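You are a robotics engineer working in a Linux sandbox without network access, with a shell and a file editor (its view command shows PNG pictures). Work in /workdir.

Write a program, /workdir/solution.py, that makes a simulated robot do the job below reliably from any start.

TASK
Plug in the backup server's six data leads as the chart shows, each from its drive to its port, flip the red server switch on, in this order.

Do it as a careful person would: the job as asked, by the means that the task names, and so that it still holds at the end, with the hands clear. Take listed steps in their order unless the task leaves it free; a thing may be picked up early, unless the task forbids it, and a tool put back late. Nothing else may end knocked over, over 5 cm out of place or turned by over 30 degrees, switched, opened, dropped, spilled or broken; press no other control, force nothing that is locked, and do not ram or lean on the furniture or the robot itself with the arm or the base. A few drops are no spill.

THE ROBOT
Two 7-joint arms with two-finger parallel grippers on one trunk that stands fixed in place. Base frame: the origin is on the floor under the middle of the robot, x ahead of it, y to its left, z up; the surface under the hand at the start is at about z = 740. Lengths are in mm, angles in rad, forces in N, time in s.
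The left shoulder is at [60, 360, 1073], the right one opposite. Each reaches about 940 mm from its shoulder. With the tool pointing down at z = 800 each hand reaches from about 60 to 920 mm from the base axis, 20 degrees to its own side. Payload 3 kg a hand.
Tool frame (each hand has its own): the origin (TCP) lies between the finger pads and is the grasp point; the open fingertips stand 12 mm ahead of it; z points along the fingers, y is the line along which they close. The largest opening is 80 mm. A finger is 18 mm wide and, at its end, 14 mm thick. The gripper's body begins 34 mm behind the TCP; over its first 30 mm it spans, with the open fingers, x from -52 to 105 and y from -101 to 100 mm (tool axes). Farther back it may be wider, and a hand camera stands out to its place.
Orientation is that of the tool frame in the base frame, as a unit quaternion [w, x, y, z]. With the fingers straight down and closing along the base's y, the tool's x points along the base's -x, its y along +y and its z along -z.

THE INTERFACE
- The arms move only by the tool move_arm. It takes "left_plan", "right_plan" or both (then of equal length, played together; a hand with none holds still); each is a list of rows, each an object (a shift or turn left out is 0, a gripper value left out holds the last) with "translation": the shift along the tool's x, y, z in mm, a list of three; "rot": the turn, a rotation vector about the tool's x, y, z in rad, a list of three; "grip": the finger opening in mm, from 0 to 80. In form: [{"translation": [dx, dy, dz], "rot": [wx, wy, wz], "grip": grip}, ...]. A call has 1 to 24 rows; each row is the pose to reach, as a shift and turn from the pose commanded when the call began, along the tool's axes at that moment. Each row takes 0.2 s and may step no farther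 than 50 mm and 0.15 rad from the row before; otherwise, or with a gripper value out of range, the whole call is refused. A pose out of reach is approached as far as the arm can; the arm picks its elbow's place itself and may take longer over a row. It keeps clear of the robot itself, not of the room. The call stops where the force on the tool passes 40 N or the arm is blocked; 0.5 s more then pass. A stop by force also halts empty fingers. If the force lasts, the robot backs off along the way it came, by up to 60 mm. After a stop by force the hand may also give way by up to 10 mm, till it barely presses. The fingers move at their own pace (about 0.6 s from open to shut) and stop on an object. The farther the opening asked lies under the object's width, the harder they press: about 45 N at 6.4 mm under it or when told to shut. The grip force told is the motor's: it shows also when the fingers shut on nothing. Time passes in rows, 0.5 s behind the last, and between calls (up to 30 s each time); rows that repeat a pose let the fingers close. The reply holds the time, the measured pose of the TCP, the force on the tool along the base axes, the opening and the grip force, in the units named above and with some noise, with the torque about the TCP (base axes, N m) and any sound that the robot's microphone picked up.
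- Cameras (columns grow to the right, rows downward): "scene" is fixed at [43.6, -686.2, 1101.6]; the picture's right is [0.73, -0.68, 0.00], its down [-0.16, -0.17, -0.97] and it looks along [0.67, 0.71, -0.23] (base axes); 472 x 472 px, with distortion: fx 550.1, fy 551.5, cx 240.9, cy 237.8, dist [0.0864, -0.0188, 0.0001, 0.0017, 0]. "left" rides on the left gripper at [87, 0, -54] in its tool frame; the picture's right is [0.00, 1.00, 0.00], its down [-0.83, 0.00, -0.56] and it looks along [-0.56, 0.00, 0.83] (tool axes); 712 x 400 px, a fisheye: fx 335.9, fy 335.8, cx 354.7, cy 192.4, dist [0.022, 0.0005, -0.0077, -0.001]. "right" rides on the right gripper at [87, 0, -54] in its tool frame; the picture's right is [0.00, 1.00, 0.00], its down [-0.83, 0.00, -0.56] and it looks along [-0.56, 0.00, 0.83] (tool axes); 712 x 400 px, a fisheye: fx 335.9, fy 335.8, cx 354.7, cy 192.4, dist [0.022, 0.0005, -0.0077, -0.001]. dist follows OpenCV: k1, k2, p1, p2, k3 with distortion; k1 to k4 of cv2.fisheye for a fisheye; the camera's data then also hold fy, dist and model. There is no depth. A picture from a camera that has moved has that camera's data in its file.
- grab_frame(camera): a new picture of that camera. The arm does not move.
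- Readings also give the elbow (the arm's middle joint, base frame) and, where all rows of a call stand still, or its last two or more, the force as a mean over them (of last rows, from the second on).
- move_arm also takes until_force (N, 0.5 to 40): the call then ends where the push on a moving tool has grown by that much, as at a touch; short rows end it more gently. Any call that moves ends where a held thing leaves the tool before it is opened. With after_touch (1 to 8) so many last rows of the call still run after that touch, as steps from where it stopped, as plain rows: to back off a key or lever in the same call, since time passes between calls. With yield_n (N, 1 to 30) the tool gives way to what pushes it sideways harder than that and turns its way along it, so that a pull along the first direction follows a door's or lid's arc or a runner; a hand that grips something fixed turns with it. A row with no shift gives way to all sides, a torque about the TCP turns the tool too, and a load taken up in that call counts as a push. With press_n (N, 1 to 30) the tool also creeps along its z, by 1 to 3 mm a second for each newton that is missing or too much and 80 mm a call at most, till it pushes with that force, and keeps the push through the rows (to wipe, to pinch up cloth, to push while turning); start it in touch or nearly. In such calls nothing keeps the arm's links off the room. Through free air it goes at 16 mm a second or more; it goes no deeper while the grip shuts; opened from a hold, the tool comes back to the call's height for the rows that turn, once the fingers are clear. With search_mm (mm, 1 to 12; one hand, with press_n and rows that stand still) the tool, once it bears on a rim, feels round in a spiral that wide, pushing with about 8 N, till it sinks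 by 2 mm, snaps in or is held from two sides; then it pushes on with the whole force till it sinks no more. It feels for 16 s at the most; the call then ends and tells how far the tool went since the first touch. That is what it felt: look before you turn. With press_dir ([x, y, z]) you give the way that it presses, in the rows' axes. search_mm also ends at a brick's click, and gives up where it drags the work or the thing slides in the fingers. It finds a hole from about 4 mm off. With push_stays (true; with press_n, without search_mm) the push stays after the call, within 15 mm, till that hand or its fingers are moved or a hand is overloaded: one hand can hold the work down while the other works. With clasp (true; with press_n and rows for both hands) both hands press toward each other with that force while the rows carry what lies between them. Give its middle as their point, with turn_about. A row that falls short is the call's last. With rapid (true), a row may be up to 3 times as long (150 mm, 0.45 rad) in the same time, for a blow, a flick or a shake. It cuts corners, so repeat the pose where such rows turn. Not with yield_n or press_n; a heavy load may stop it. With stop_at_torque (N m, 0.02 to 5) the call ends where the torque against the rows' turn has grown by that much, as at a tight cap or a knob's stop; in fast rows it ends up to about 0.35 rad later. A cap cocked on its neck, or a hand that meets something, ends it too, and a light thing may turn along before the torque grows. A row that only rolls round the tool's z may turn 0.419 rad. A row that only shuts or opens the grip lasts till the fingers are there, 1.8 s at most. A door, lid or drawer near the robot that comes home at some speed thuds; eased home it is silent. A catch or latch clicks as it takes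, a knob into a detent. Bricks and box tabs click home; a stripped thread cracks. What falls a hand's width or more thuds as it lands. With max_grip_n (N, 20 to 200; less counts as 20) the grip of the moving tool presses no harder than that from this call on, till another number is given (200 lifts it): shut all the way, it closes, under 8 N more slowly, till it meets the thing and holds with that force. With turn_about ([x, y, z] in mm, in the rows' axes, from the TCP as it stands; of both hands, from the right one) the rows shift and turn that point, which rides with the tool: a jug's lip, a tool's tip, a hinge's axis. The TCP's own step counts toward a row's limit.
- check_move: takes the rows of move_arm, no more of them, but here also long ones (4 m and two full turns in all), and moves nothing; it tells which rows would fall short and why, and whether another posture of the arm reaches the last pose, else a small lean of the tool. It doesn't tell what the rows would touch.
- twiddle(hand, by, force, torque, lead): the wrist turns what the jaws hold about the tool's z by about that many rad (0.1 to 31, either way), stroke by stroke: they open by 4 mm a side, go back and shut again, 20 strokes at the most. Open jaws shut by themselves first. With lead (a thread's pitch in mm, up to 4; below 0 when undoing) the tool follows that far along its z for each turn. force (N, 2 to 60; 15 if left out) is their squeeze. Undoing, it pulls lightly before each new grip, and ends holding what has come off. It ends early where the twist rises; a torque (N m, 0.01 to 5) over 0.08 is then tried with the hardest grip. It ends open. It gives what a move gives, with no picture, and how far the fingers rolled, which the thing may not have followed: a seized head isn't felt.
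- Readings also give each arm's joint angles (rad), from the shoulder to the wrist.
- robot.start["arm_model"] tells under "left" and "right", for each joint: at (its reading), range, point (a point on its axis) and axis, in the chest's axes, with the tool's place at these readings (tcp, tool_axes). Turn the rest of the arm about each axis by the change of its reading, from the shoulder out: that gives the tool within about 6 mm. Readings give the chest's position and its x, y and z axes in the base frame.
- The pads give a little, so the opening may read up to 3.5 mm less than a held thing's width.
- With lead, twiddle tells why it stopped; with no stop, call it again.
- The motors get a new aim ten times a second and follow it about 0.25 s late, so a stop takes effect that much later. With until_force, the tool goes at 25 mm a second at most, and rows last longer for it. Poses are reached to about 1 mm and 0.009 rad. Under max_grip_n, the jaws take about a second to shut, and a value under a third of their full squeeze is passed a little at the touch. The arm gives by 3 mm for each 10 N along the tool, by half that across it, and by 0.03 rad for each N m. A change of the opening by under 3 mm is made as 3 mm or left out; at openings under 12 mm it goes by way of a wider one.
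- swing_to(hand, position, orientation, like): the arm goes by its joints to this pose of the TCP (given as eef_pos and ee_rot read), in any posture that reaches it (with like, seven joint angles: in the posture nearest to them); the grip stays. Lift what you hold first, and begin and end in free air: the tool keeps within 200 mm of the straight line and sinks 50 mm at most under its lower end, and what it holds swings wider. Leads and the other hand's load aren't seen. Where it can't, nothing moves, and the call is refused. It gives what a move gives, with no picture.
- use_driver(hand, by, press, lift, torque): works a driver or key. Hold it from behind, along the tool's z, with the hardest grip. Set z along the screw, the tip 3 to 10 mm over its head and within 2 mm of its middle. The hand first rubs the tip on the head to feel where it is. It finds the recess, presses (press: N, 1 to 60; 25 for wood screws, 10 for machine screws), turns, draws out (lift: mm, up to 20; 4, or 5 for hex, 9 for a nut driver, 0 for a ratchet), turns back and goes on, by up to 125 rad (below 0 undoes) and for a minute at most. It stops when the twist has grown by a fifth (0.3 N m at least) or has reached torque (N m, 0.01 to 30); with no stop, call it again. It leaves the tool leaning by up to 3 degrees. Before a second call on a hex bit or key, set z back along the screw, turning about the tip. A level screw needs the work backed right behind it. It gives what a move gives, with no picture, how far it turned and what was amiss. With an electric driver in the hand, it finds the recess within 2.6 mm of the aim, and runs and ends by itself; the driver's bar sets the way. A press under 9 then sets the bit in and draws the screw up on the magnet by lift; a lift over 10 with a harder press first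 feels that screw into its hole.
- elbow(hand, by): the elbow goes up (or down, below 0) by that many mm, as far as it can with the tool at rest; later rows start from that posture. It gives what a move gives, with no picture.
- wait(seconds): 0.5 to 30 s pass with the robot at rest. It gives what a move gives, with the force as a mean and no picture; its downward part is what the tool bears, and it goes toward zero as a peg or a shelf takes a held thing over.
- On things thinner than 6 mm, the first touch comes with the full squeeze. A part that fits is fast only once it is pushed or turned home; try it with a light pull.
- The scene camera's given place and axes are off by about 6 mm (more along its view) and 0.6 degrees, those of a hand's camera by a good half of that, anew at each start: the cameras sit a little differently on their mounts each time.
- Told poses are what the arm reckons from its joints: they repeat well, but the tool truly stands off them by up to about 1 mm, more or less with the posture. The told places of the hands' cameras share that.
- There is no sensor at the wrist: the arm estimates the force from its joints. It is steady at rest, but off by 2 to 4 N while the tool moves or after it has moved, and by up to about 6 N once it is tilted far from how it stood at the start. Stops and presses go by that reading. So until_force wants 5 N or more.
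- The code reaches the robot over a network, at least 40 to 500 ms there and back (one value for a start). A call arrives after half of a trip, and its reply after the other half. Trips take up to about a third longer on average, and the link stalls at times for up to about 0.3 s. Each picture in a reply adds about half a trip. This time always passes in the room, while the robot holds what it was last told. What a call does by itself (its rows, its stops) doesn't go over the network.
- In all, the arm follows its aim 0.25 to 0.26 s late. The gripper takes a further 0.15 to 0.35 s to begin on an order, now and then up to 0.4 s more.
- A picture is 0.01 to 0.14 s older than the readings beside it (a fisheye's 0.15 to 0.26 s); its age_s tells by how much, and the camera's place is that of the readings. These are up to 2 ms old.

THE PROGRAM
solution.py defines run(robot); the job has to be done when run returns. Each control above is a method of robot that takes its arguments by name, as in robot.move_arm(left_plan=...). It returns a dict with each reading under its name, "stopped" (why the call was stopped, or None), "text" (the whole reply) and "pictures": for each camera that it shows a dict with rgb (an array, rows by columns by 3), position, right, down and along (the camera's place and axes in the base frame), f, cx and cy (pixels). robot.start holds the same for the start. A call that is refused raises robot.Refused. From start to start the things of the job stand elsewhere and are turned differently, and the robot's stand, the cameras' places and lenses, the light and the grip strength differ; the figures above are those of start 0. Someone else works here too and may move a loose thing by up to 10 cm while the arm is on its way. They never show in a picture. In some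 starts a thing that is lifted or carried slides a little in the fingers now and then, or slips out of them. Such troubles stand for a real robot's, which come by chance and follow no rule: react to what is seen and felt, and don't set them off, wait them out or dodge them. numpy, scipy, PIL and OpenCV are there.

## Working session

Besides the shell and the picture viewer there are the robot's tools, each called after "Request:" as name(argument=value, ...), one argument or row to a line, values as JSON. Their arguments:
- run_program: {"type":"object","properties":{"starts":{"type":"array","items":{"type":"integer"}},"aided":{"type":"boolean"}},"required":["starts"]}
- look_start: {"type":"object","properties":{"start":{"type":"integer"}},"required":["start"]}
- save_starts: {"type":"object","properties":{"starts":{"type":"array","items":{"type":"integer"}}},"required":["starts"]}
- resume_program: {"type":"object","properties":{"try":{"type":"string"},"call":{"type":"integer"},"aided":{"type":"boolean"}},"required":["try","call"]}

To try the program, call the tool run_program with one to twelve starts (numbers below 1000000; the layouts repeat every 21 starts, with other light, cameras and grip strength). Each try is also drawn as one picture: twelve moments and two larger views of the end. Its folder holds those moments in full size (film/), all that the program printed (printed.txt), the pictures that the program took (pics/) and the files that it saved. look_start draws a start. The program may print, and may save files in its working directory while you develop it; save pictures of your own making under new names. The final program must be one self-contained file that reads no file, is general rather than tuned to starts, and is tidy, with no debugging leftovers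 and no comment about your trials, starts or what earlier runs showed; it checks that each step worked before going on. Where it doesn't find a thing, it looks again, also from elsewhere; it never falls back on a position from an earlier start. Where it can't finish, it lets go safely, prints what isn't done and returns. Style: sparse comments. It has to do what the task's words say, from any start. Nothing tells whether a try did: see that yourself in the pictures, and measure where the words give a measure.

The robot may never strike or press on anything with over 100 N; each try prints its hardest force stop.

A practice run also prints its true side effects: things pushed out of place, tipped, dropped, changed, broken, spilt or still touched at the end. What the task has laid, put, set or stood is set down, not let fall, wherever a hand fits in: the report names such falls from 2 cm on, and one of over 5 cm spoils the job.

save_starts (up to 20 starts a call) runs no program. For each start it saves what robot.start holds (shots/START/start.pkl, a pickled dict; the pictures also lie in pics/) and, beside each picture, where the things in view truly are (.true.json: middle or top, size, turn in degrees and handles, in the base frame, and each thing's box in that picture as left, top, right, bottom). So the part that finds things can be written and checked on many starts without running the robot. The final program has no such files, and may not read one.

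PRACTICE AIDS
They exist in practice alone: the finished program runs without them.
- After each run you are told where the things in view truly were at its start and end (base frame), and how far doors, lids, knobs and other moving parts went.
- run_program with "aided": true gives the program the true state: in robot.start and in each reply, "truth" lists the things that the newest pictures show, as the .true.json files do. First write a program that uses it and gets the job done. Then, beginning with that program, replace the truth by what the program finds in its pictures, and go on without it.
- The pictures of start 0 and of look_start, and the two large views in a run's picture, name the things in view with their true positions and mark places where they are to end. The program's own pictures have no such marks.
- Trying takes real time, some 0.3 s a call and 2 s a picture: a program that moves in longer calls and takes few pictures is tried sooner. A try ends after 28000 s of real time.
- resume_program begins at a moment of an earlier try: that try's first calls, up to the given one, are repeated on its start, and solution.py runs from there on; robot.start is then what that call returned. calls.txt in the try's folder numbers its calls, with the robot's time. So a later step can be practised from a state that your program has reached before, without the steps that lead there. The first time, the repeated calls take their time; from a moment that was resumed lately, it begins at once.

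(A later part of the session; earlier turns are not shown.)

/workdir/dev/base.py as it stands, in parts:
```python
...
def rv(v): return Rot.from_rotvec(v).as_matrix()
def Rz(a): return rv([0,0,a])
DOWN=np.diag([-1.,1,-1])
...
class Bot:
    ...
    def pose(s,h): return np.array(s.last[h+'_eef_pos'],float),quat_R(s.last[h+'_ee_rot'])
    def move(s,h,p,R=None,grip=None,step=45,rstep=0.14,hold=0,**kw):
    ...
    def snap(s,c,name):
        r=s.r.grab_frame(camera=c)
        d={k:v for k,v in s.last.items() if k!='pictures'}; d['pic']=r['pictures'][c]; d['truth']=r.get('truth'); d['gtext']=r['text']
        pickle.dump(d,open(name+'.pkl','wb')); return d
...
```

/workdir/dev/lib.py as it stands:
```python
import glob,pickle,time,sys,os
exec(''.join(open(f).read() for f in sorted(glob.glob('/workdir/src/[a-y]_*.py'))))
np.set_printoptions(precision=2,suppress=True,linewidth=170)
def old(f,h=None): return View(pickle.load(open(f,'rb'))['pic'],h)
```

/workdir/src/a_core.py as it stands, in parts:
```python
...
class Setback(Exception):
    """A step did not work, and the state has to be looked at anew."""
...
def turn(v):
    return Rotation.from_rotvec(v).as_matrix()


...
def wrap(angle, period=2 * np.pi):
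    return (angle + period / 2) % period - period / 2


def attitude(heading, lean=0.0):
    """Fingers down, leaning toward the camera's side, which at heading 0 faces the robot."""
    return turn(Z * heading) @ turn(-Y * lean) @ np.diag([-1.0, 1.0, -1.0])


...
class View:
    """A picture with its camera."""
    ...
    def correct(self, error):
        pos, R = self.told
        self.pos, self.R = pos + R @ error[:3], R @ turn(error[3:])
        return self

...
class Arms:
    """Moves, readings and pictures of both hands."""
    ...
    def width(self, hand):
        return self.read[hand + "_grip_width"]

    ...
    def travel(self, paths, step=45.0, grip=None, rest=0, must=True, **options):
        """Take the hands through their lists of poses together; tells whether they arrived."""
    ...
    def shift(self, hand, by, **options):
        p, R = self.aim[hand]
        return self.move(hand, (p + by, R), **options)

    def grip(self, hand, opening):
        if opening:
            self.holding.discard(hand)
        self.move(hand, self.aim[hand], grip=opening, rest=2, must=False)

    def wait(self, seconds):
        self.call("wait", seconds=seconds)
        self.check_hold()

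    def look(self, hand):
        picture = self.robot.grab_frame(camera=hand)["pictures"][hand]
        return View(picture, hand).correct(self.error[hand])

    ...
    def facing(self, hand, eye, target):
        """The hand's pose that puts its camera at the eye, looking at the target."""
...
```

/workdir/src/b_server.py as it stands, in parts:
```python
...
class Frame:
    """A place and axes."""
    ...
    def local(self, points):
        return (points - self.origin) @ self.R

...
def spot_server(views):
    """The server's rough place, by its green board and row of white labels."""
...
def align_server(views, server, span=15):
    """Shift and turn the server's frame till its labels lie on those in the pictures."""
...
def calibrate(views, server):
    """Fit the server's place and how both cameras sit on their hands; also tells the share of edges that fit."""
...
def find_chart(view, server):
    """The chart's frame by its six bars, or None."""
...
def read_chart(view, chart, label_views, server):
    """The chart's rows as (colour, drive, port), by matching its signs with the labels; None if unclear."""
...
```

```bash
cd /workdir; python3 -c "
import pickle,cv2,numpy as np
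ims=[]
for f in ['010_start17/g2l','010_start17/g6r','010_start17/g7r','014_start17/hov0','014_start17/t3','014_start17/in0','014_start17/in6','014_start17/inr0']:
    im=pickle.load(open('runs/'+f+'.pkl','rb'))['pic']['rgb'][::-1,::-1,::-1]
    ims.append(cv2.resize(im[0:200,290:430],None,fx=3.5,fy=3.5,interpolation=cv2.INTER_CUBIC))
cv2.imwrite('v/a.png',np.vstack([np.hstack(ims[:4]),np.hstack(ims[4:])]))
"
```

```text
Traceback (most recent call last):
  File "<string>", line 5, in <module>
    im=pickle.load(open('runs/'+f+'.pkl','rb'))['pic']['rgb'][::-1,::-1,::-1]
                   ~~~~^^^^^^^^^^^^^^^^^^^^^^^
FileNotFoundError: [Errno 2] No such file or directory: 'runs/010_start17/g2l.pkl'
```

View /workdir/v/a.png

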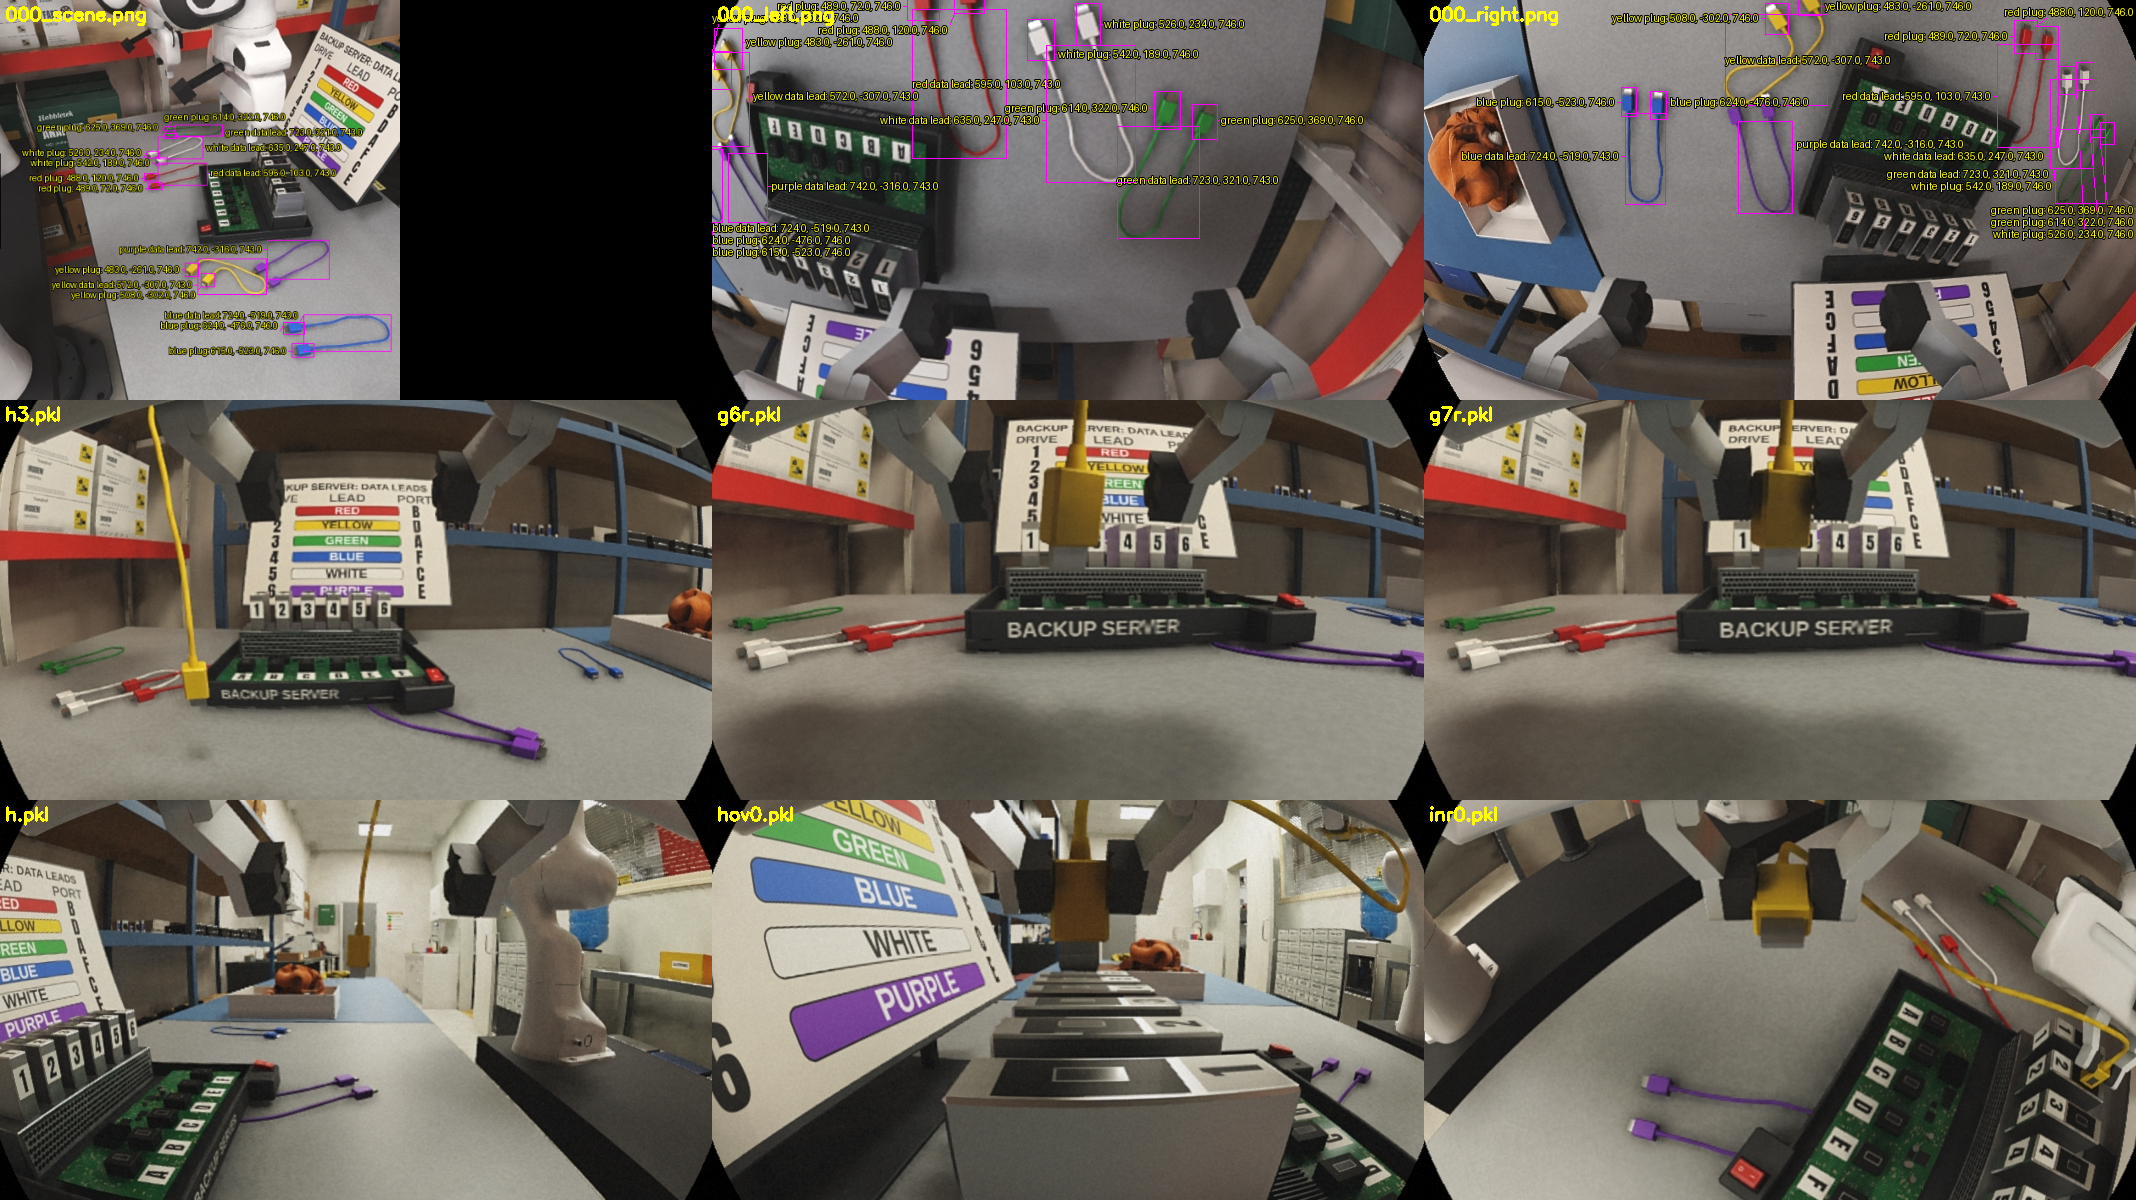

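```bash
cd /workdir; python3 -c "
import pickle,cv2,numpy as np
ims=[]
for f in ['008_start17/g2l','010_start17/g6r','010_start17/g7r','014_start17/hov0','014_start17/t3','014_start17/in0','014_start17/in6','014_start17/inr0']:
    im=pickle.load(open('runs/'+f+'.pkl','rb'))['pic']['rgb'][::-1,::-1,::-1]
    ims.append(cv2.resize(im[20:200,295:425],None,fx=2.6,fy=2.6,interpolation=cv2.INTER_CUBIC))
cv2.imwrite('v/b.png',np.vstack([np.hstack(ims[:4]),np.hstack(ims[4:])]))
" && echo ok
```

```text
ok
```

View /workdir/v/b.png

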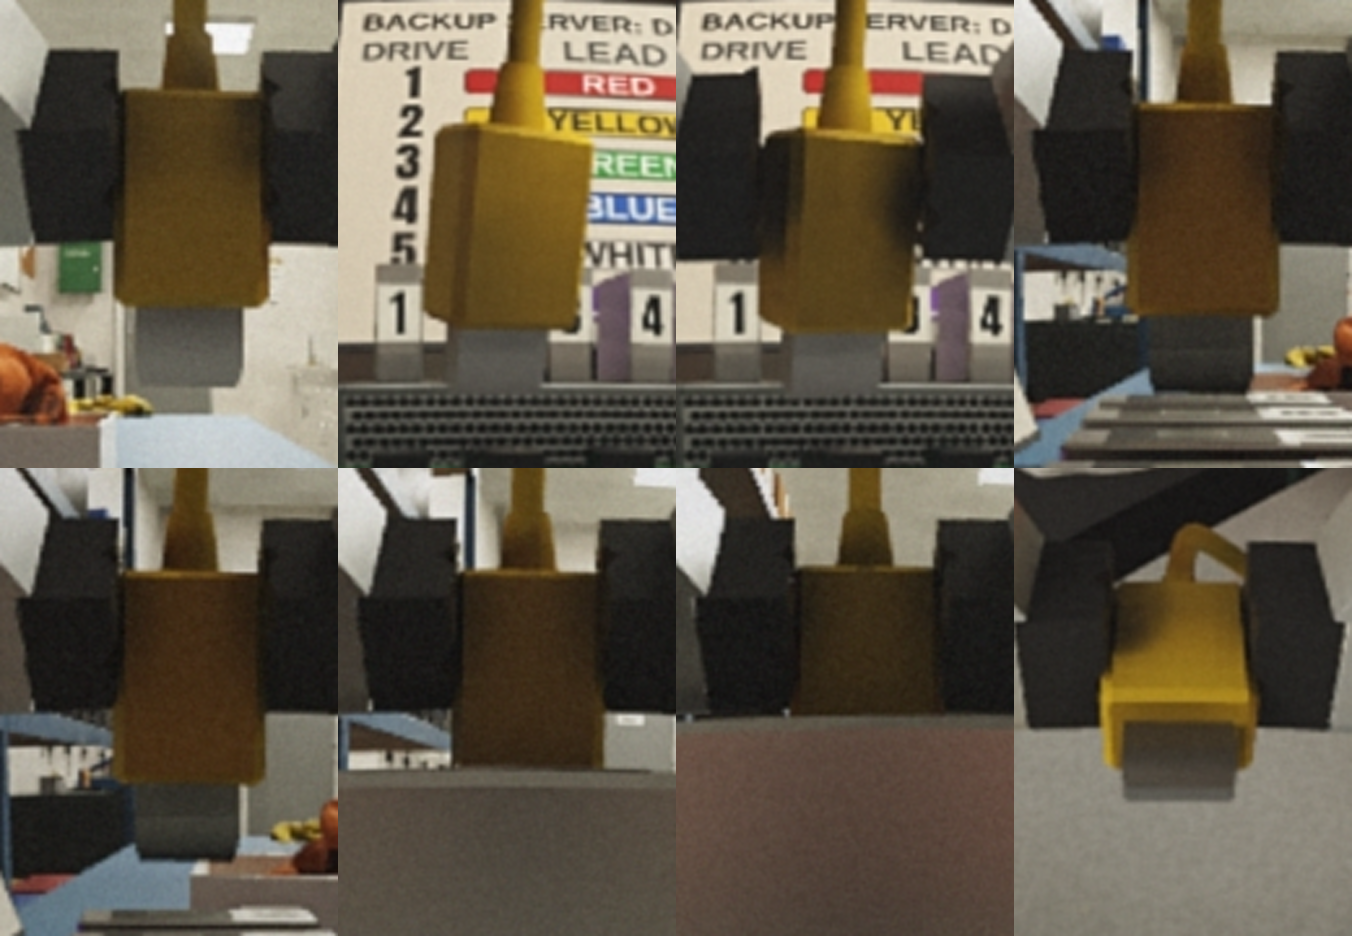

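```bash
cd /workdir; cat > dev/ex7.py <<'E'
def att(az,lean): return Rz(az)@rv([0,-lean,0])@DOWN
def run(robot):
    b=Bot(robot)
    o=np.array([621.8,-57.0,0.]); Rs=Rz(0.1)
    W=lambda p:o+Rs@np.array(p,float)
    X,Y,Z=np.eye(3); R=b.pose('left')[1]
    def plug():
        d=b.snap('right','x'); ts=[t for t in d['truth'] if t['name']=='yellow plug']; t=min(ts,key=lambda t:np.linalg.norm(t['centre']-b.pose('left')[0])); return t
    tip=np.array([17.96,-.49,25.6])
    def line(n):
        p,Rm=b.pose('left'); t=plug(); print('  ',n,((p+Rm@tip-o)@Rs-[137.9,60,858]).round(1),np.degrees(Rot.from_matrix(Rm@R.T).as_rotvec()@Rs).round(1),b.last['left_wrist_force'],b.last['left_torque'],t['centre'],t['tilt'],[l for l in b.last['text'].split('\n') if l.startswith('heard')],round(b.last['time'],1))
        return 'snap' in b.last['text']
    for e0,steps in [(9,[-2]*7),(-9,[2]*7),(6,[3,3,-6,-3,-3,-3,-3]),(-6,[-3,-3,6,3,3,3,3]),(13,[-3]*7)]:
        print('TRY',e0); Ri=rv(Rs@np.radians([e0,0,0]))@R
        b.move('left',W([137.9,60,875])-Ri@tip,Ri,hold=2); line('hover')
        b.move('left',W([137.9,60,860])-Ri@tip,Ri,step=8,hold=1)
        b.last=robot.move_arm(left_plan=[{'translation':[0,0,0]}]*5,press_n=25,search_mm=5,press_dir=(Ri.T@-Z).tolist()); b.cmd['left']=b.pose('left')
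        ok=line('pressed')
        for s in steps:
            if ok: break
            Rc=b.cmd['left'][1]; w=Rc.T@Rs@np.radians([s,0,0])
            b.last=robot.move_arm(left_plan=[{'rot':(w*min(1,(i+1)/3)).tolist()} for i in range(7)],press_n=25,turn_about=tip.tolist(),press_dir=(Rc.T@-Z).tolist()); b.cmd['left']=b.pose('left')
            ok=line(f'rock {s}')
            if s==steps[0] and e0==9: print([l for l in b.last['text'].split('\n') if not l.startswith(('left_','right','chest','time','left j'))])
        b.move('left',b.cmd['left'][0]+Z*25,step=5,hold=2); line('out')
E
cat dev/base.py dev/ex7.py > solution.py
```

```text
(no output)
```

Request:
resume_program(
  try="014_start17",
  call=21,
  aided=true,
)

```text
start 17: the program ran to its end; ended at 152 s after 67 calls; force stops 0; side effects: nas yellow lead a is still touched; nas yellow lead b is still touched; picture: runs/016_start17/film.png
truly, at the start (base frame, mm): red data lead middle [651.0, 130.0, 744.0]; red plug middle [574.0, 208.0, 746.0], turned -124.0 degrees; red plug middle [548.0, 168.0, 746.0], turned -123.0 degrees; yellow data lead middle [708.0, -391.0, 743.0]; yellow plug middle [609.0, -345.0, 746.0], turned -102.0 degrees; yellow plug middle [599.0, -392.0, 746.0], turned -102.0 degrees; green data lead middle [707.0, 401.0, 743.0]; green plug middle [606.0, 442.0, 746.0], turned -99.0 degrees; green plug middle [598.0, 395.0, 746.0], turned -99.0 degrees; blue data lead middle [719.0, -524.0, 743.0]; blue plug middle [622.0, -474.0, 746.0], turned -105.0 degrees; blue plug middle [610.0, -520.0, 746.0], turned -105.0 degrees; white data lead middle [589.0, 208.0, 743.0]; white plug middle [502.0, 274.0, 746.0], turned -115.0 degrees; white plug middle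 [482.0, 230.0, 746.0], turned -115.0 degrees; purple data lead middle [531.0, -152.0, 743.0]
truly, at the end (base frame, mm): red data lead middle [651.0, 130.0, 744.0]; red plug middle [574.0, 208.0, 746.0], turned -124.0 degrees; red plug middle [548.0, 168.0, 746.0], turned -123.0 degrees; yellow data lead middle [617.0, -31.0, 929.0]; yellow plug middle [541.0, -131.0, 992.0], turned 40.0 degrees; yellow plug middle [752.0, 16.0, 873.0], turned -174.0 degrees; green data lead middle [707.0, 401.0, 743.0]; green plug middle [606.0, 442.0, 746.0], turned -99.0 degrees; green plug middle [598.0, 395.0, 746.0], turned -99.0 degrees; blue data lead middle [719.0, -524.0, 743.0]; blue plug middle [622.0, -474.0, 746.0], turned -105.0 degrees; blue plug middle [610.0, -520.0, 746.0], turned -105.0 degrees; white data lead middle [589.0, 208.0, 743.0]; white plug middle [502.0, 274.0, 746.0], turned -115.0 degrees; white plug middle [482.0, 230.0, 746.0], turned -115.0 degrees; purple data lead middle [531.0, -152.0, 743.0]
2 [-0.3  0.1 -5.3] [-4.8 -1.5  0.4] [-8.6, 3.8, 24.9] [-0.35, 0.01, 0.04] [752.0, 18.0, 874.0] 4 [] 74.6
   rock 2 [-0.1 -0.  -9. ] [-2.7 -1.3  0.7] [-9.6, 4.2, 24.9] [-0.19, -0.12, 0.3] [752.0, 17.0, 870.0] 2 ['heard: snap'] 76.8
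   out [-0.4  0.1 -6.4] [-1.8 -1.3  0.8] [2.3, 0.3, -14.2] [-0.06, -0.31, 0.19] [752.0, 17.0, 872.0] 1 [] 78.9
TRY 6
   hover [ 0.3 -0.1  3. ] [ 6.9 -0.1  0.3] [-0.6, 1.1, -1.3] [-0.14, -0.23, 0.13] [754.0, 14.0, 882.0] 8 ['heard: pop'] 80.5
   pressed [-0.2  0.3 -4.2] [ 4.5 -4.4 -0.2] [-2.1, 1.2, -0.8] [-0.18, -0.22, 0.28] [751.0, 15.0, 874.0] 7 [] 96.4
   rock 3 [-0.3  0.5 -4.6] [ 6.7 -4.7 -0.1] [-7.4, 2.5, 24.6] [-0.33, 0.12, 0.09] [751.0, 14.0, 874.0] 10 [] 98.6
   rock 3 [-0.2  0.9 -4.6] [10.  -4.6 -0.3] [-12.1, 4.7, 24.9] [-0.15, 0.05, 0.15] [752.0, 13.0, 874.0] 12 [] 100.8
   rock -6 [-0.3  0.3 -4.8] [ 3.9 -4.4 -0. ] [-8.3, 2.6, 24.5] [-0.05, -0.11, 0.16] [752.0, 15.0, 874.0] 7 [] 103.0
   rock -3 [ 0.1  0.1 -8.4] [ 0.9 -4.6  0.1] [-6.5, 2.4, 23.6] [-0.12, 0.05, 0.16] [751.0, 16.0, 870.0] 5 ['heard: snap'] 105.2
   out [-0.   0.2 -8.2] [ 1.9 -4.4  0.1] [7.2, -1.4, -16.7] [-0.04, -0.3, 0.19] [752.0, 16.0, 871.0] 5 [] 107.3
TRY -6
   hover [-0.1 -0.2  3.6] [-5.3 -0.  -0.3] [0.2, 0.0, -0.5] [-0.05, -0.13, 0.13] [753.0, 19.0, 883.0] 4 ['heard: pop'] 108.9
   pressed [-0.2 -0.2 -4.2] [-6.2 -2.6  0.6] [0.8, -0.2, -0.9] [-0.11, 0.0, 0.03] [752.0, 18.0, 874.0] 5 [] 116.4
   rock -3 [-0.2 -0.4 -4.8] [-9.5 -2.9  0.4] [-11.0, 3.8, 23.6] [-0.28, -0.12, 0.05] [752.0, 19.0, 874.0] 8 [] 118.5
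   rock -3 [-0.2 -0.8 -4.6] [-12.5  -2.8   0.6] [-9.6, 3.4, 24.9] [0.05, 0.05, -0.22] [752.0, 20.0, 874.0] 11 [] 120.7
   rock 6 [-0.3 -0.4 -5. ] [-6.9 -2.6  0.5] [-10.5, 5.0, 25.8] [-0.13, 0.15, -0.21] [752.0, 19.0, 874.0] 6 [] 122.9
   rock 3 [ 0.  -0.3 -8.7] [-3.5 -2.4  0.5] [-8.0, 1.9, 24.8] [0.01, 0.25, 0.1] [752.0, 17.0, 870.0] 3 ['heard: snap'] 125.0
   out [-0.3  0.  -6. ] [-2.6 -2.2  0.6] [3.0, -1.7, -14.3] [0.06, -0.21, 0.11] [752.0, 17.0, 873.0] 2 [] 127.4
TRY 13
   hover [ 0.3 -0.3  3.2] [13.2 -0.3  0.4] [-0.6, -0.9, 0.0] [0.1, -0.15, 0.08] [754.0, 11.0, 881.0] 15 ['heard: pop'] 129.2
   pressed [-0.6 -0.1 -2.6] [ 9.5 -1.4 -0.3] [5.3, -10.1, 8.5] [-0.4, -0.38, 0.23] [752.0, 13.0, 876.0] 12 [] 147.4
   rock -3 [-0.2  2.1 -8.7] [ 6.4 -1.3 -0.1] [-0.6, -6.9, 24.9] [-0.09, -0.01, 0.31] [752.0, 16.0, 871.0] 5 ['heard: snap'] 149.6
   out [-0.7  2.5 -7.1] [ 7.3 -1.2 -0.2] [9.7, -8.7, -15.7] [-0.13, -0.31, 0.13] [752.0, 16.0, 872.0] 5 [] 151.8
```

```bash
cd /workdir; cut -c1-200 runs/016_start17/printed.txt | head -24
```

```text
TRY 9
   hover [-0.2  0.2 17.6] [8.8 0.1 0.1] [-0.6, 1.2, -1.6] [-0.21, -0.15, 0.14] [754.0, 13.0, 896.0] 9 [] 41.3
   pressed [-0.6  0.7 -1.8] [8.9 1.2 0.4] [-0.5, 1.7, 2.3] [-0.18, -0.15, -0.06] [753.0, 14.0, 877.0] 9 [] 51.6
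   rock -2 [-0.4  0.5 -2.3] [6.4 1.2 0. ] [-6.9, 2.0, 24.1] [-0.04, -0.07, -0.05] [753.0, 15.0, 876.0] 7 [] 53.7
[]
   rock -2 [-0.6  0.5 -4.2] [4.4 1.2 0.1] [-10.2, 2.3, 25.7] [-0.23, -0.09, 0.38] [753.0, 15.0, 874.0] 6 [] 55.9
[]
   rock -2 [-0.7  0.5 -8.5] [2.5 1.5 0.1] [-12.2, 3.8, 22.5] [-0.28, -0.11, 0.31] [753.0, 16.0, 870.0] 4 ['heard: snap'] 58.1
['heard: snap']
   out [-1.   0.6 -6.9] [3.  1.6 0.1] [4.7, -2.1, -18.9] [-0.21, -0.27, 0.08] [753.0, 16.0, 872.0] 5 [] 60.3
TRY -9
   hover [0.8 0.1 4.4] [-8.5 -0.   0.1] [-1.5, 1.5, -1.9] [-0.27, -0.19, 0.15] [754.0, 20.0, 883.0] 7 ['heard: pop'] 61.9
   pressed [-0.2  0.1 -2.4] [-10.1  -1.4   1. ] [-1.5, 0.3, 0.7] [-0.02, -0.14, 0.2] [752.0, 20.0, 876.0] 9 [] 68.0
   rock 2 [-0.3  0.  -2.7] [-9.1 -1.6  0.6] [-9.2, 3.6, 24.1] [-0.34, -0.06, 0.23] [752.0, 20.0, 876.0] 8 [] 70.2
   rock 2 [-0.1 -0.1 -4.9] [-6.7 -1.6  0.7] [-5.4, 2.4, 26.1] [-0.03, 0.1, -0.07] [752.0, 19.0, 874.0] 5 [] 72.4
   rock 2 [-0.3  0.1 -5.3] [-4.8 -1.5  0.4] [-8.6, 3.8, 24.9] [-0.35, 0.01, 0.04] [752.0, 18.0, 874.0] 4 [] 74.6
   rock 2 [-0.1 -0.  -9. ] [-2.7 -1.3  0.7] [-9.6, 4.2, 24.9] [-0.19, -0.12, 0.3] [752.0, 17.0, 870.0] 2 ['heard: snap'] 76.8
   out [-0.4  0.1 -6.4] [-1.8 -1.3  0.8] [2.3, 0.3, -14.2] [-0.06, -0.31, 0.19] [752.0, 17.0, 872.0] 1 [] 78.9
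TRY 6
   hover [ 0.3 -0.1  3. ] [ 6.9 -0.1  0.3] [-0.6, 1.1, -1.3] [-0.14, -0.23, 0.13] [754.0, 14.0, 882.0] 8 ['heard: pop'] 80.5
   pressed [-0.2  0.3 -4.2] [ 4.5 -4.4 -0.2] [-2.1, 1.2, -0.8] [-0.18, -0.22, 0.28] [751.0, 15.0, 874.0] 7 [] 96.4
   rock 3 [-0.3  0.5 -4.6] [ 6.7 -4.7 -0.1] [-7.4, 2.5, 24.6] [-0.33, 0.12, 0.09] [751.0, 14.0, 874.0] 10 [] 98.6
   rock 3 [-0.2  0.9 -4.6] [10.  -4.6 -0.3] [-12.1, 4.7, 24.9] [-0.15, 0.05, 0.15] [752.0, 13.0, 874.0] 12 [] 100.8
   rock -6 [-0.3  0.3 -4.8] [ 3.9 -4.4 -0. ] [-8.3, 2.6, 24.5] [-0.05, -0.11, 0.16] [752.0, 15.0, 874.0] 7 [] 103.0
```

```bash
cd /workdir; cat > src/e_job.py <<'E'
class Job:
    def __init__(self, robot):
        self.arms = Arms(robot)
        self.server = self.chart = None

    def parked(self, hand):
        return np.array([450.0, 370.0 * OUT[hand], 1070.0]), attitude(0, -8 * DEG)

    def park(self, *hands):
        self.arms.travel({h: [self.parked(h)] for h in hands})

    def view_from(self, hand, eye, target):
        self.arms.move(hand, self.arms.facing(hand, eye, target), rest=2)
        return self.arms.look(hand)

    def survey(self):
        """Find the server and the chart, calibrate the cameras on the labels, and read the chart."""
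        arms = self.arms
        server = spot_server([arms.look(h) for h in HANDS])
        self.park(*HANDS)
        for hand, y in (("left", 100), ("right", -150), ("right", 0)):
            if server is None:
                server = spot_server([self.view_from(hand, np.array([430, y, 1120]), np.array([600, y, TABLE]))])
                self.park(hand)
        if server is None:
            raise Setback("the server was not found")
        views, boards = [], []
        for hand in HANDS:
            o = OUT[hand]
            for eye, target in (((50, 250 * o, 940), (80, 60 * o, 820)), ((0, 60 * o, 1000), (110, 40 * o, 840)),
                                ((-150, 40 * o, 860), (0, 20 * o, 795)), ((-170, 20 * o, 960), (40, 0, 800))):
                views.append(self.view_from(hand, *server(eye, target)))
                if len(views) < 3:
                    server = align_server(views, server)
            boards.append(self.view_from(hand, *server((-110, 70 * o, 1020), (300, 70 * o, 975))))
            self.park(hand)
        self.server, arms.error, share = calibrate(views, align_server(views, server, 5))
        if share < 0.1:
            raise Setback("the server's labels were not found")
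        labels = views[1::2]
        for hand in HANDS * 2:
            view = boards.pop(0).correct(arms.error[hand])
            self.chart = find_chart(view, self.server) or self.chart
            rows = self.chart and read_chart(view, self.chart, labels, self.server)
            if rows:
                return rows
            middle = self.chart(0, 0, 125) if self.chart else self.server(300, 200 * OUT[hand], 975)
            boards.append(self.view_from(hand, middle + [-390, 0, 70], middle))
            self.park(hand)
        raise Setback("the chart could not be read")


E
cat > dev/rec.py <<'E'
import pickle as _pk, time as _time
np.set_printoptions(precision=1,suppress=True,linewidth=200)
_n=[0]; TAG=['']; TRUTH=[None]
def _look(self,hand):
    r=self.robot.grab_frame(camera=hand); p=dict(r['pictures'][hand]); v=View(p,hand).correct(self.error[hand])
    p['rgb']=cv2.imencode('.png',v.rgb)[1]; _n[0]+=1; TRUTH[0]=v.truth=r.get('truth'); v.name=f'{_n[0]:03d}{hand[0]}_{TAG[0]}'
    _pk.dump(dict(pic=p,hand=hand,error=self.error[hand],truth=v.truth,poses={h:self.pose(h) for h in HANDS},widths={h:self.width(h) for h in HANDS},time=self.read['time']),open(v.name+'.pk','wb'))
    return v
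Arms.look=_look
def things(name): return [t for t in TRUTH[0] or [] if t['name']==name]
E
cat > dev/ex8.py <<'E'
def run(robot):
    job=Job(robot); arms=job.arms; TAG[0]='survey'
    rows=job.survey(); s,c=job.server,job.chart
    print('server',s.origin,round(s.yaw/DEG,1),'chart',s.local(c.origin),round(c.yaw/DEG,1),[(r[0][0],r[1],r[2]) for r in rows],round(arms.read['time']),_n[0])
    _pk.dump(dict(server=(s.origin,s.R),chart=(c.origin,c.R),error=arms.error,mount=arms.mount),open('state.pk','wb'))
    TAG[0]='park'; arms.look('right'); arms.look('left')
    A,B='left','right'; name='white plug'
    t=min(things(name),key=lambda t:-t['centre'][1])
    ya=(t['yaw']-90)*DEG; a=np.array([np.cos(ya),np.sin(ya),0]); c=np.array(t['centre'],float)-1.5*a; R=attitude(wrap(ya+np.pi)); c[2]=754
    arms.move(A,(c+Z*80,R),grip=36,rest=2); TAG[0]='hover'; arms.look(A)
    arms.move(A,(c,R),step=20); arms.grip(A,0); arms.holding.add(A); TAG[0]='picked'; arms.look(A)
    x0=min(400,s.origin[0]-110); spot=np.array([x0,0,930.])
    def ring(h,p,tag):
        TAG[0]=tag
        for hd,el in ((50,0),(50,95),(85,95),(85,0),(120,0),(120,95)):
            d=turn(Z*hd*DEG*-OUT[h])@-X
            try: job.view_from(h,p+d*165+Z*el,p+Z*10)
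            except Setback as e: print(tag,hd,el,e)
        arms.move(h,(p+Y*OUT[h]*120,attitude(-OUT[h]*90*DEG,46*DEG)))
    ring(B,spot,'bg1')
    arms.move(A,(c+[-60,0,200],R),([x0,200,1280],R),(np.array([x0,65,1280]),attitude(-90*DEG)),step=30) if 0 else arms.move(A,(c+[-60,0,200],R),(np.array([x0,200,1280]),R),(np.array([x0,65,1280]),attitude(-90*DEG)),step=30)
    arms.wait(3); TAG[0]='top1'; arms.look(A)
    ring(B,spot,'hang1')
    def low(h,tag):
        TAG[0]=tag; arms.look(h); t=min(things(name),key=lambda t:t['centre'][2]); print(tag,t['centre'],t['yaw'],t['tilt'],t.get('foot_top_z')); return np.array(t['centre'],float),t
    p,t=low(B,'pre1'); hd=90*DEG+wrap((t['yaw'])*DEG,np.pi); R=attitude(hd,46*DEG); back=turn(Z*hd)@-X
    g=p+Z*9.5+back*5
    arms.move(B,(g+back*45,R),grip=50); arms.move(B,(g,R),step=12,rest=2); low(B,'around1'); arms.grip(B,0); arms.holding.add(B); print('width',arms.width(B)); low(B,'held1')
    out=lambda h:-OUT[h]*90*DEG
    arms.travel({A:[(np.array([x0,110*OUT[A],1090]),attitude(out(A),30*DEG)),(np.array([x0,0,940]),attitude(out(A),70*DEG))],
                 B:[(np.array([x0,110*OUT[B],1090]),attitude(out(B),25*DEG)),(np.array([x0,65*OUT[B],1220]),attitude(out(B)))]},step=25)
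    low(A,'swap'); arms.grip(A,60); arms.wait(1); low(A,'free')
    arms.move(A,(spot+Y*OUT[A]*120,attitude(out(A),46*DEG))); arms.wait(2)
    TAG[0]='top2'; arms.look(B); low(A,'pre2'); TAG[0]='scene'
    ring(A,spot,'hang2'); low(A,'pre2')
    arms.shift(B,np.array([0,OUT[B]*250,0])); ring(A,spot,'bg2')
E
cat > dev/build.sh <<'E'
#!/bin/bash
cd /workdir; cat src/[a-y]_*.py dev/rec.py "$@" > solution.py; python3 -m py_compile solution.py
E
chmod +x dev/build.sh; dev/build.sh dev/ex8.py
cat >> dev/lib.py <<'E'

def load(f):
    d=pickle.load(open(f,'rb')); p=d['pic']; p['rgb']=cv2.imdecode(p['rgb'],1); v=View(p,d['hand']).correct(d['error']); v.d=d; v.truth=d['truth']; v.name=f; return v
def state(run):
    d=pickle.load(open(run+'/state.pk','rb')); return Frame(*d['server']),Frame(*d['chart']),d
def montage(ims,cols,out='v/a.png'):
    h=max(i.shape[0] for i in ims); w=max(i.shape[1] for i in ims)
    ims=[np.pad(i,((0,h-i.shape[0]),(0,w-i.shape[1]),(0,0))) for i in ims]
    while len(ims)%cols: ims.append(np.zeros_like(ims[0]))
    cv2.imwrite(out,np.vstack([np.hstack(ims[i:i+cols]) for i in range(0,len(ims),cols)])[...,::-1])
def shown(v,s=1):
    im=cv2.resize(np.ascontiguousarray(v.rgb[::-1,::-1]),None,fx=s,fy=s,interpolation=cv2.INTER_AREA); cv2.putText(im,v.name.split('/')[-1][:-3],(5,16),0,0.5,(255,255,0),1); return im
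E
df -h /workdir | tail -1
```

```text
/dev/vda        252G  1.8G   80G   3% /
```

Request:
run_program(
  starts=[1,5,9,10,12,13],
  aided=true,
)

```text
start 1: the program crashed; ended at 55 s after 37 calls; force stops 0; side effects: none; picture: runs/017_start1/film.png
truly, at the start (base frame, mm): red data lead middle [530.0, 175.0, 743.0]; red plug middle [429.0, 140.0, 746.0], turned -63.0 degrees; red plug middle [450.0, 97.0, 746.0], turned -63.0 degrees; yellow data lead middle [556.0, -221.0, 743.0]; yellow plug middle [448.0, -236.0, 746.0], turned -70.0 degrees; yellow plug middle [464.0, -281.0, 746.0], turned -70.0 degrees; green data lead middle [609.0, 414.0, 743.0]; green plug middle [535.0, 494.0, 746.0], turned -125.0 degrees; green plug middle [507.0, 455.0, 746.0], turned -125.0 degrees; blue data lead middle [622.0, -302.0, 743.0]; blue plug middle [516.0, -333.0, 746.0], turned -61.0 degrees; blue plug middle [539.0, -375.0, 746.0], turned -61.0 degrees; white data lead middle [576.0, 336.0, 743.0]; white plug middle [473.0, 375.0, 746.0], turned -97.0 degrees; white plug middle [468.0, 327.0, 746.0], turned -97.0 degrees; purple data lead middle [544.0, -151.0, 744.0]
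truly, at the end (base frame, mm): red data lead middle [530.0, 175.0, 743.0]; red plug middle [429.0, 140.0, 746.0], turned -63.0 degrees; red plug middle [450.0, 97.0, 746.0], turned -63.0 degrees; yellow data lead middle [556.0, -221.0, 743.0]; yellow plug middle [448.0, -236.0, 746.0], turned -70.0 degrees; yellow plug middle [464.0, -281.0, 746.0], turned -70.0 degrees; green data lead middle [609.0, 414.0, 743.0]; green plug middle [535.0, 494.0, 746.0], turned -125.0 degrees; green plug middle [507.0, 455.0, 746.0], turned -125.0 degrees; blue data lead middle [622.0, -302.0, 743.0]; blue plug middle [516.0, -333.0, 746.0], turned -61.0 degrees; blue plug middle [539.0, -375.0, 746.0], turned -61.0 degrees; white data lead middle [576.0, 336.0, 743.0]; white plug middle [473.0, 375.0, 746.0], turned -97.0 degrees; white plug middle [468.0, 327.0, 746.0], turned -97.0 degrees; purple data lead middle [544.0, -151.0, 744.0]
Traceback (most recent call last):
  File "solution.py", line 535, in run
    rows=job.survey(); s,c=job.server,job.chart
  File "solution.py", line 520, in survey
    raise Setback("the chart could not be read")
<run_path>.Setback: the chart could not be read

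start 5: the program crashed; ended at 64 s after 37 calls; force stops 0; side effects: none; picture: runs/017_start5/film.png
truly, at the start (base frame, mm): red data lead middle [542.0, 169.0, 743.0]; red plug middle [435.0, 154.0, 746.0], turned -73.0 degrees; red plug middle [449.0, 108.0, 746.0], turned -73.0 degrees; yellow data lead middle [535.0, -308.0, 743.0]; yellow plug middle [434.0, -275.0, 746.0], turned -53.0 degrees; yellow plug middle [463.0, -314.0, 746.0], turned -53.0 degrees; green data lead middle [598.0, 365.0, 743.0]; green plug middle [516.0, 437.0, 746.0], turned -119.0 degrees; green plug middle [493.0, 395.0, 746.0], turned -119.0 degrees; blue data lead middle [686.0, -485.0, 743.0]; blue plug middle [576.0, -485.0, 746.0], turned -77.0 degrees; blue plug middle [587.0, -532.0, 746.0], turned -77.0 degrees; white data lead middle [578.0, 243.0, 743.0]; white plug middle [474.0, 209.0, 746.0], turned -59.0 degrees; white plug middle [498.0, 168.0, 746.0], turned -59.0 degrees; purple data lead middle [675.0, -284.0, 743.0]
truly, at the end (base frame, mm): red data lead middle [542.0, 169.0, 743.0]; red plug middle [435.0, 154.0, 746.0], turned -73.0 degrees; red plug middle [449.0, 108.0, 746.0], turned -73.0 degrees; yellow data lead middle [535.0, -308.0, 743.0]; yellow plug middle [434.0, -275.0, 746.0], turned -53.0 degrees; yellow plug middle [463.0, -314.0, 746.0], turned -53.0 degrees; green data lead middle [598.0, 365.0, 743.0]; green plug middle [516.0, 437.0, 746.0], turned -119.0 degrees; green plug middle [493.0, 395.0, 746.0], turned -119.0 degrees; blue data lead middle [686.0, -485.0, 743.0]; blue plug middle [576.0, -485.0, 746.0], turned -77.0 degrees; blue plug middle [587.0, -532.0, 746.0], turned -77.0 degrees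; white data lead middle [578.0, 243.0, 743.0]; white plug middle [474.0, 209.0, 746.0], turned -59.0 degrees; white plug middle [498.0, 168.0, 746.0], turned -59.0 degrees; purple data lead middle [675.0, -284.0, 743.0]
Traceback (most recent call last):
  File "solution.py", line 535, in run
    rows=job.survey(); s,c=job.server,job.chart
  File "solution.py", line 520, in survey
    raise Setback("the chart could not be read")
<run_path>.Setback: the chart could not be read

start 9: the program crashed; ended at 60 s after 37 calls; force stops 0; side effects: none; picture: runs/017_start9/film.png
truly, at the start (base frame, mm): red data lead middle [595.0, 103.0, 743.0]; red plug middle [488.0, 120.0, 746.0], turned -89.0 degrees; red plug middle [489.0, 72.0, 746.0], turned -89.0 degrees; yellow data lead middle [572.0, -307.0, 743.0]; yellow plug middle [483.0, -261.0, 746.0], turned -59.0 degrees; yellow plug middle [508.0, -302.0, 746.0], turned -59.0 degrees; green data lead middle [723.0, 321.0, 743.0]; green plug middle [625.0, 369.0, 746.0], turned -104.0 degrees; green plug middle [614.0, 322.0, 746.0], turned -104.0 degrees; blue data lead middle [724.0, -519.0, 743.0]; blue plug middle [624.0, -476.0, 746.0], turned -101.0 degrees; blue plug middle [615.0, -523.0, 746.0], turned -101.0 degrees; white data lead middle [635.0, 247.0, 743.0]; white plug middle [526.0, 234.0, 746.0], turned -71.0 degrees; white plug middle [542.0, 189.0, 746.0], turned -71.0 degrees; purple data lead middle [742.0, -316.0, 743.0]
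truly, at the end (base frame, mm): red data lead middle [595.0, 103.0, 743.0]; red plug middle [488.0, 120.0, 746.0], turned -89.0 degrees; red plug middle [489.0, 72.0, 746.0], turned -89.0 degrees; yellow data lead middle [572.0, -307.0, 743.0]; yellow plug middle [483.0, -261.0, 746.0], turned -59.0 degrees; yellow plug middle [508.0, -302.0, 746.0], turned -59.0 degrees; green data lead middle [723.0, 321.0, 743.0]; green plug middle [625.0, 369.0, 746.0], turned -104.0 degrees; green plug middle [614.0, 322.0, 746.0], turned -104.0 degrees; blue data lead middle [724.0, -519.0, 743.0]; blue plug middle [624.0, -476.0, 746.0], turned -101.0 degrees; blue plug middle [615.0, -523.0, 746.0], turned -101.0 degrees; white data lead middle [635.0, 247.0, 743.0]; white plug middle [526.0, 234.0, 746.0], turned -71.0 degrees; white plug middle [542.0, 189.0, 746.0], turned -71.0 degrees; purple data lead middle [742.0, -316.0, 743.0]
Traceback (most recent call last):
  File "solution.py", line 535, in run
    rows=job.survey(); s,c=job.server,job.chart
  File "solution.py", line 520, in survey
    raise Setback("the chart could not be read")
<run_path>.Setback: the chart could not be read

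start 10: the program crashed; ended at 57 s after 37 calls; force stops 0; side effects: none; picture: runs/017_start10/film.png
truly, at the start (base frame, mm): red data lead middle [553.0, 37.0, 743.0]; red plug middle [463.0, 99.0, 746.0], turned -110.0 degrees; red plug middle [445.0, 55.0, 746.0], turned -113.0 degrees; yellow data lead middle [542.0, -405.0, 743.0]; yellow plug middle [433.0, -392.0, 746.0], turned -84.0 degrees; yellow plug middle [438.0, -440.0, 746.0], turned -84.0 degrees; green data lead middle [558.0, 262.0, 743.0]; green plug middle [469.0, 326.0, 746.0], turned -113.0 degrees; green plug middle [450.0, 281.0, 746.0], turned -113.0 degrees; blue data lead middle [591.0, -560.0, 743.0]; blue plug middle [490.0, -518.0, 746.0], turned -100.0 degrees; blue plug middle [482.0, -565.0, 746.0], turned -100.0 degrees; white data lead middle [563.0, 152.0, 743.0]; white plug middle [478.0, 220.0, 746.0], turned -116.0 degrees; white plug middle [457.0, 177.0, 746.0], turned -116.0 degrees; purple data lead middle [556.0, -328.0, 743.0]
truly, at the end (base frame, mm): red data lead middle [553.0, 37.0, 743.0]; red plug middle [463.0, 99.0, 746.0], turned -110.0 degrees; red plug middle [445.0, 55.0, 746.0], turned -113.0 degrees; yellow data lead middle [542.0, -405.0, 743.0]; yellow plug middle [433.0, -392.0, 746.0], turned -84.0 degrees; yellow plug middle [438.0, -440.0, 746.0], turned -84.0 degrees; green data lead middle [558.0, 262.0, 743.0]; green plug middle [469.0, 326.0, 746.0], turned -113.0 degrees; green plug middle [450.0, 281.0, 746.0], turned -113.0 degrees; blue data lead middle [591.0, -560.0, 743.0]; blue plug middle [490.0, -518.0, 746.0], turned -100.0 degrees; blue plug middle [482.0, -565.0, 746.0], turned -100.0 degrees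; white data lead middle [563.0, 152.0, 743.0]; white plug middle [478.0, 220.0, 746.0], turned -116.0 degrees; white plug middle [457.0, 177.0, 746.0], turned -116.0 degrees; purple data lead middle [556.0, -328.0, 743.0]
Traceback (most recent call last):
  File "solution.py", line 535, in run
    rows=job.survey(); s,c=job.server,job.chart
  File "solution.py", line 520, in survey
    raise Setback("the chart could not be read")
<run_path>.Setback: the chart could not be read

start 12: the program crashed; ended at 66 s after 37 calls; force stops 0; side effects: none; picture: runs/017_start12/film.png
truly, at the start (base frame, mm): red data lead middle [678.0, 156.0, 743.0]; red plug middle [594.0, 225.0, 746.0], turned -117.0 degrees; red plug middle [572.0, 183.0, 746.0], turned -117.0 degrees; yellow data lead middle [577.0, -340.0, 743.0]; yellow plug middle [464.0, -339.0, 746.0], turned -57.0 degrees; yellow plug middle [490.0, -379.0, 746.0], turned -57.0 degrees; green data lead middle [516.0, 353.0, 743.0]; green plug middle [431.0, 421.0, 746.0], turned -112.0 degrees; green plug middle [409.0, 378.0, 746.0], turned -116.0 degrees; blue data lead middle [508.0, -429.0, 743.0]; blue plug middle [398.0, -438.0, 746.0], turned -73.0 degrees; blue plug middle [413.0, -484.0, 746.0], turned -73.0 degrees; white data lead middle [563.0, 332.0, 744.0]; white plug middle [455.0, 317.0, 746.0], turned -69.0 degrees; white plug middle [471.0, 271.0, 746.0], turned -71.0 degrees; purple data lead middle [681.0, -300.0, 743.0]
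truly, at the end (base frame, mm): red data lead middle [678.0, 156.0, 743.0]; red plug middle [594.0, 225.0, 746.0], turned -117.0 degrees; red plug middle [572.0, 183.0, 746.0], turned -117.0 degrees; yellow data lead middle [577.0, -340.0, 743.0]; yellow plug middle [464.0, -339.0, 746.0], turned -57.0 degrees; yellow plug middle [490.0, -379.0, 746.0], turned -57.0 degrees; green data lead middle [516.0, 353.0, 743.0]; green plug middle [431.0, 421.0, 746.0], turned -112.0 degrees; green plug middle [409.0, 378.0, 746.0], turned -116.0 degrees; blue data lead middle [508.0, -429.0, 743.0]; blue plug middle [398.0, -438.0, 746.0], turned -73.0 degrees; blue plug middle [413.0, -484.0, 746.0], turned -73.0 degrees; white data lead middle [563.0, 332.0, 744.0]; white plug middle [455.0, 317.0, 746.0], turned -69.0 degrees; white plug middle [471.0, 271.0, 746.0], turned -71.0 degrees; purple data lead middle [681.0, -300.0, 743.0]
Traceback (most recent call last):
  File "solution.py", line 535, in run
    rows=job.survey(); s,c=job.server,job.chart
  File "solution.py", line 520, in survey
    raise Setback("the chart could not be read")
<run_path>.Setback: the chart could not be read

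start 13: the program crashed; ended at 56 s after 37 calls; force stops 0; side effects: none; picture: runs/017_start13/film.png
truly, at the start (base frame, mm): red data lead middle [602.0, 91.0, 743.0]; red plug middle [519.0, 163.0, 746.0], turned -119.0 degrees; red plug middle [496.0, 121.0, 746.0], turned -119.0 degrees; yellow data lead middle [623.0, -396.0, 743.0]; yellow plug middle [518.0, -366.0, 746.0], turned -93.0 degrees; yellow plug middle [515.0, -414.0, 746.0], turned -93.0 degrees; green data lead middle [537.0, 353.0, 743.0]; green plug middle [433.0, 321.0, 746.0], turned -60.0 degrees; green plug middle [456.0, 279.0, 746.0], turned -60.0 degrees; blue data lead middle [739.0, -629.0, 743.0]; blue plug middle [670.0, -543.0, 746.0], turned -128.0 degrees; blue plug middle [640.0, -581.0, 746.0], turned -128.0 degrees; white data lead middle [718.0, 298.0, 743.0]; white plug middle [609.0, 287.0, 746.0], turned -72.0 degrees; white plug middle [624.0, 242.0, 746.0], turned -72.0 degrees; purple data lead middle [578.0, -228.0, 743.0]
truly, at the end (base frame, mm): red data lead middle [602.0, 91.0, 743.0]; red plug middle [519.0, 163.0, 746.0], turned -119.0 degrees; red plug middle [496.0, 121.0, 746.0], turned -119.0 degrees; yellow data lead middle [623.0, -396.0, 743.0]; yellow plug middle [518.0, -366.0, 746.0], turned -93.0 degrees; yellow plug middle [515.0, -414.0, 746.0], turned -93.0 degrees; green data lead middle [537.0, 353.0, 743.0]; green plug middle [433.0, 321.0, 746.0], turned -60.0 degrees; green plug middle [456.0, 279.0, 746.0], turned -60.0 degrees; blue data lead middle [739.0, -629.0, 743.0]; blue plug middle [670.0, -543.0, 746.0], turned -128.0 degrees; blue plug middle [640.0, -581.0, 746.0], turned -128.0 degrees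; white data lead middle [718.0, 298.0, 743.0]; white plug middle [609.0, 287.0, 746.0], turned -72.0 degrees; white plug middle [624.0, 242.0, 746.0], turned -72.0 degrees; purple data lead middle [578.0, -228.0, 743.0]
Traceback (most recent call last):
  File "solution.py", line 535, in run
    rows=job.survey(); s,c=job.server,job.chart
  File "solution.py", line 520, in survey
    raise Setback("the chart could not be read")
<run_path>.Setback: the chart could not be read
```

```bash
cd /workdir; cat > dev/show.py <<'E'
exec(open('/workdir/dev/lib.py').read())
cols,s=int(sys.argv[1]),float(sys.argv[2])
montage([shown(load(f),s) for f in sys.argv[3:]],cols)
E
python3 dev/show.py 4 0.6 runs/017_start1/*.pk
```

```text
(no output)
```

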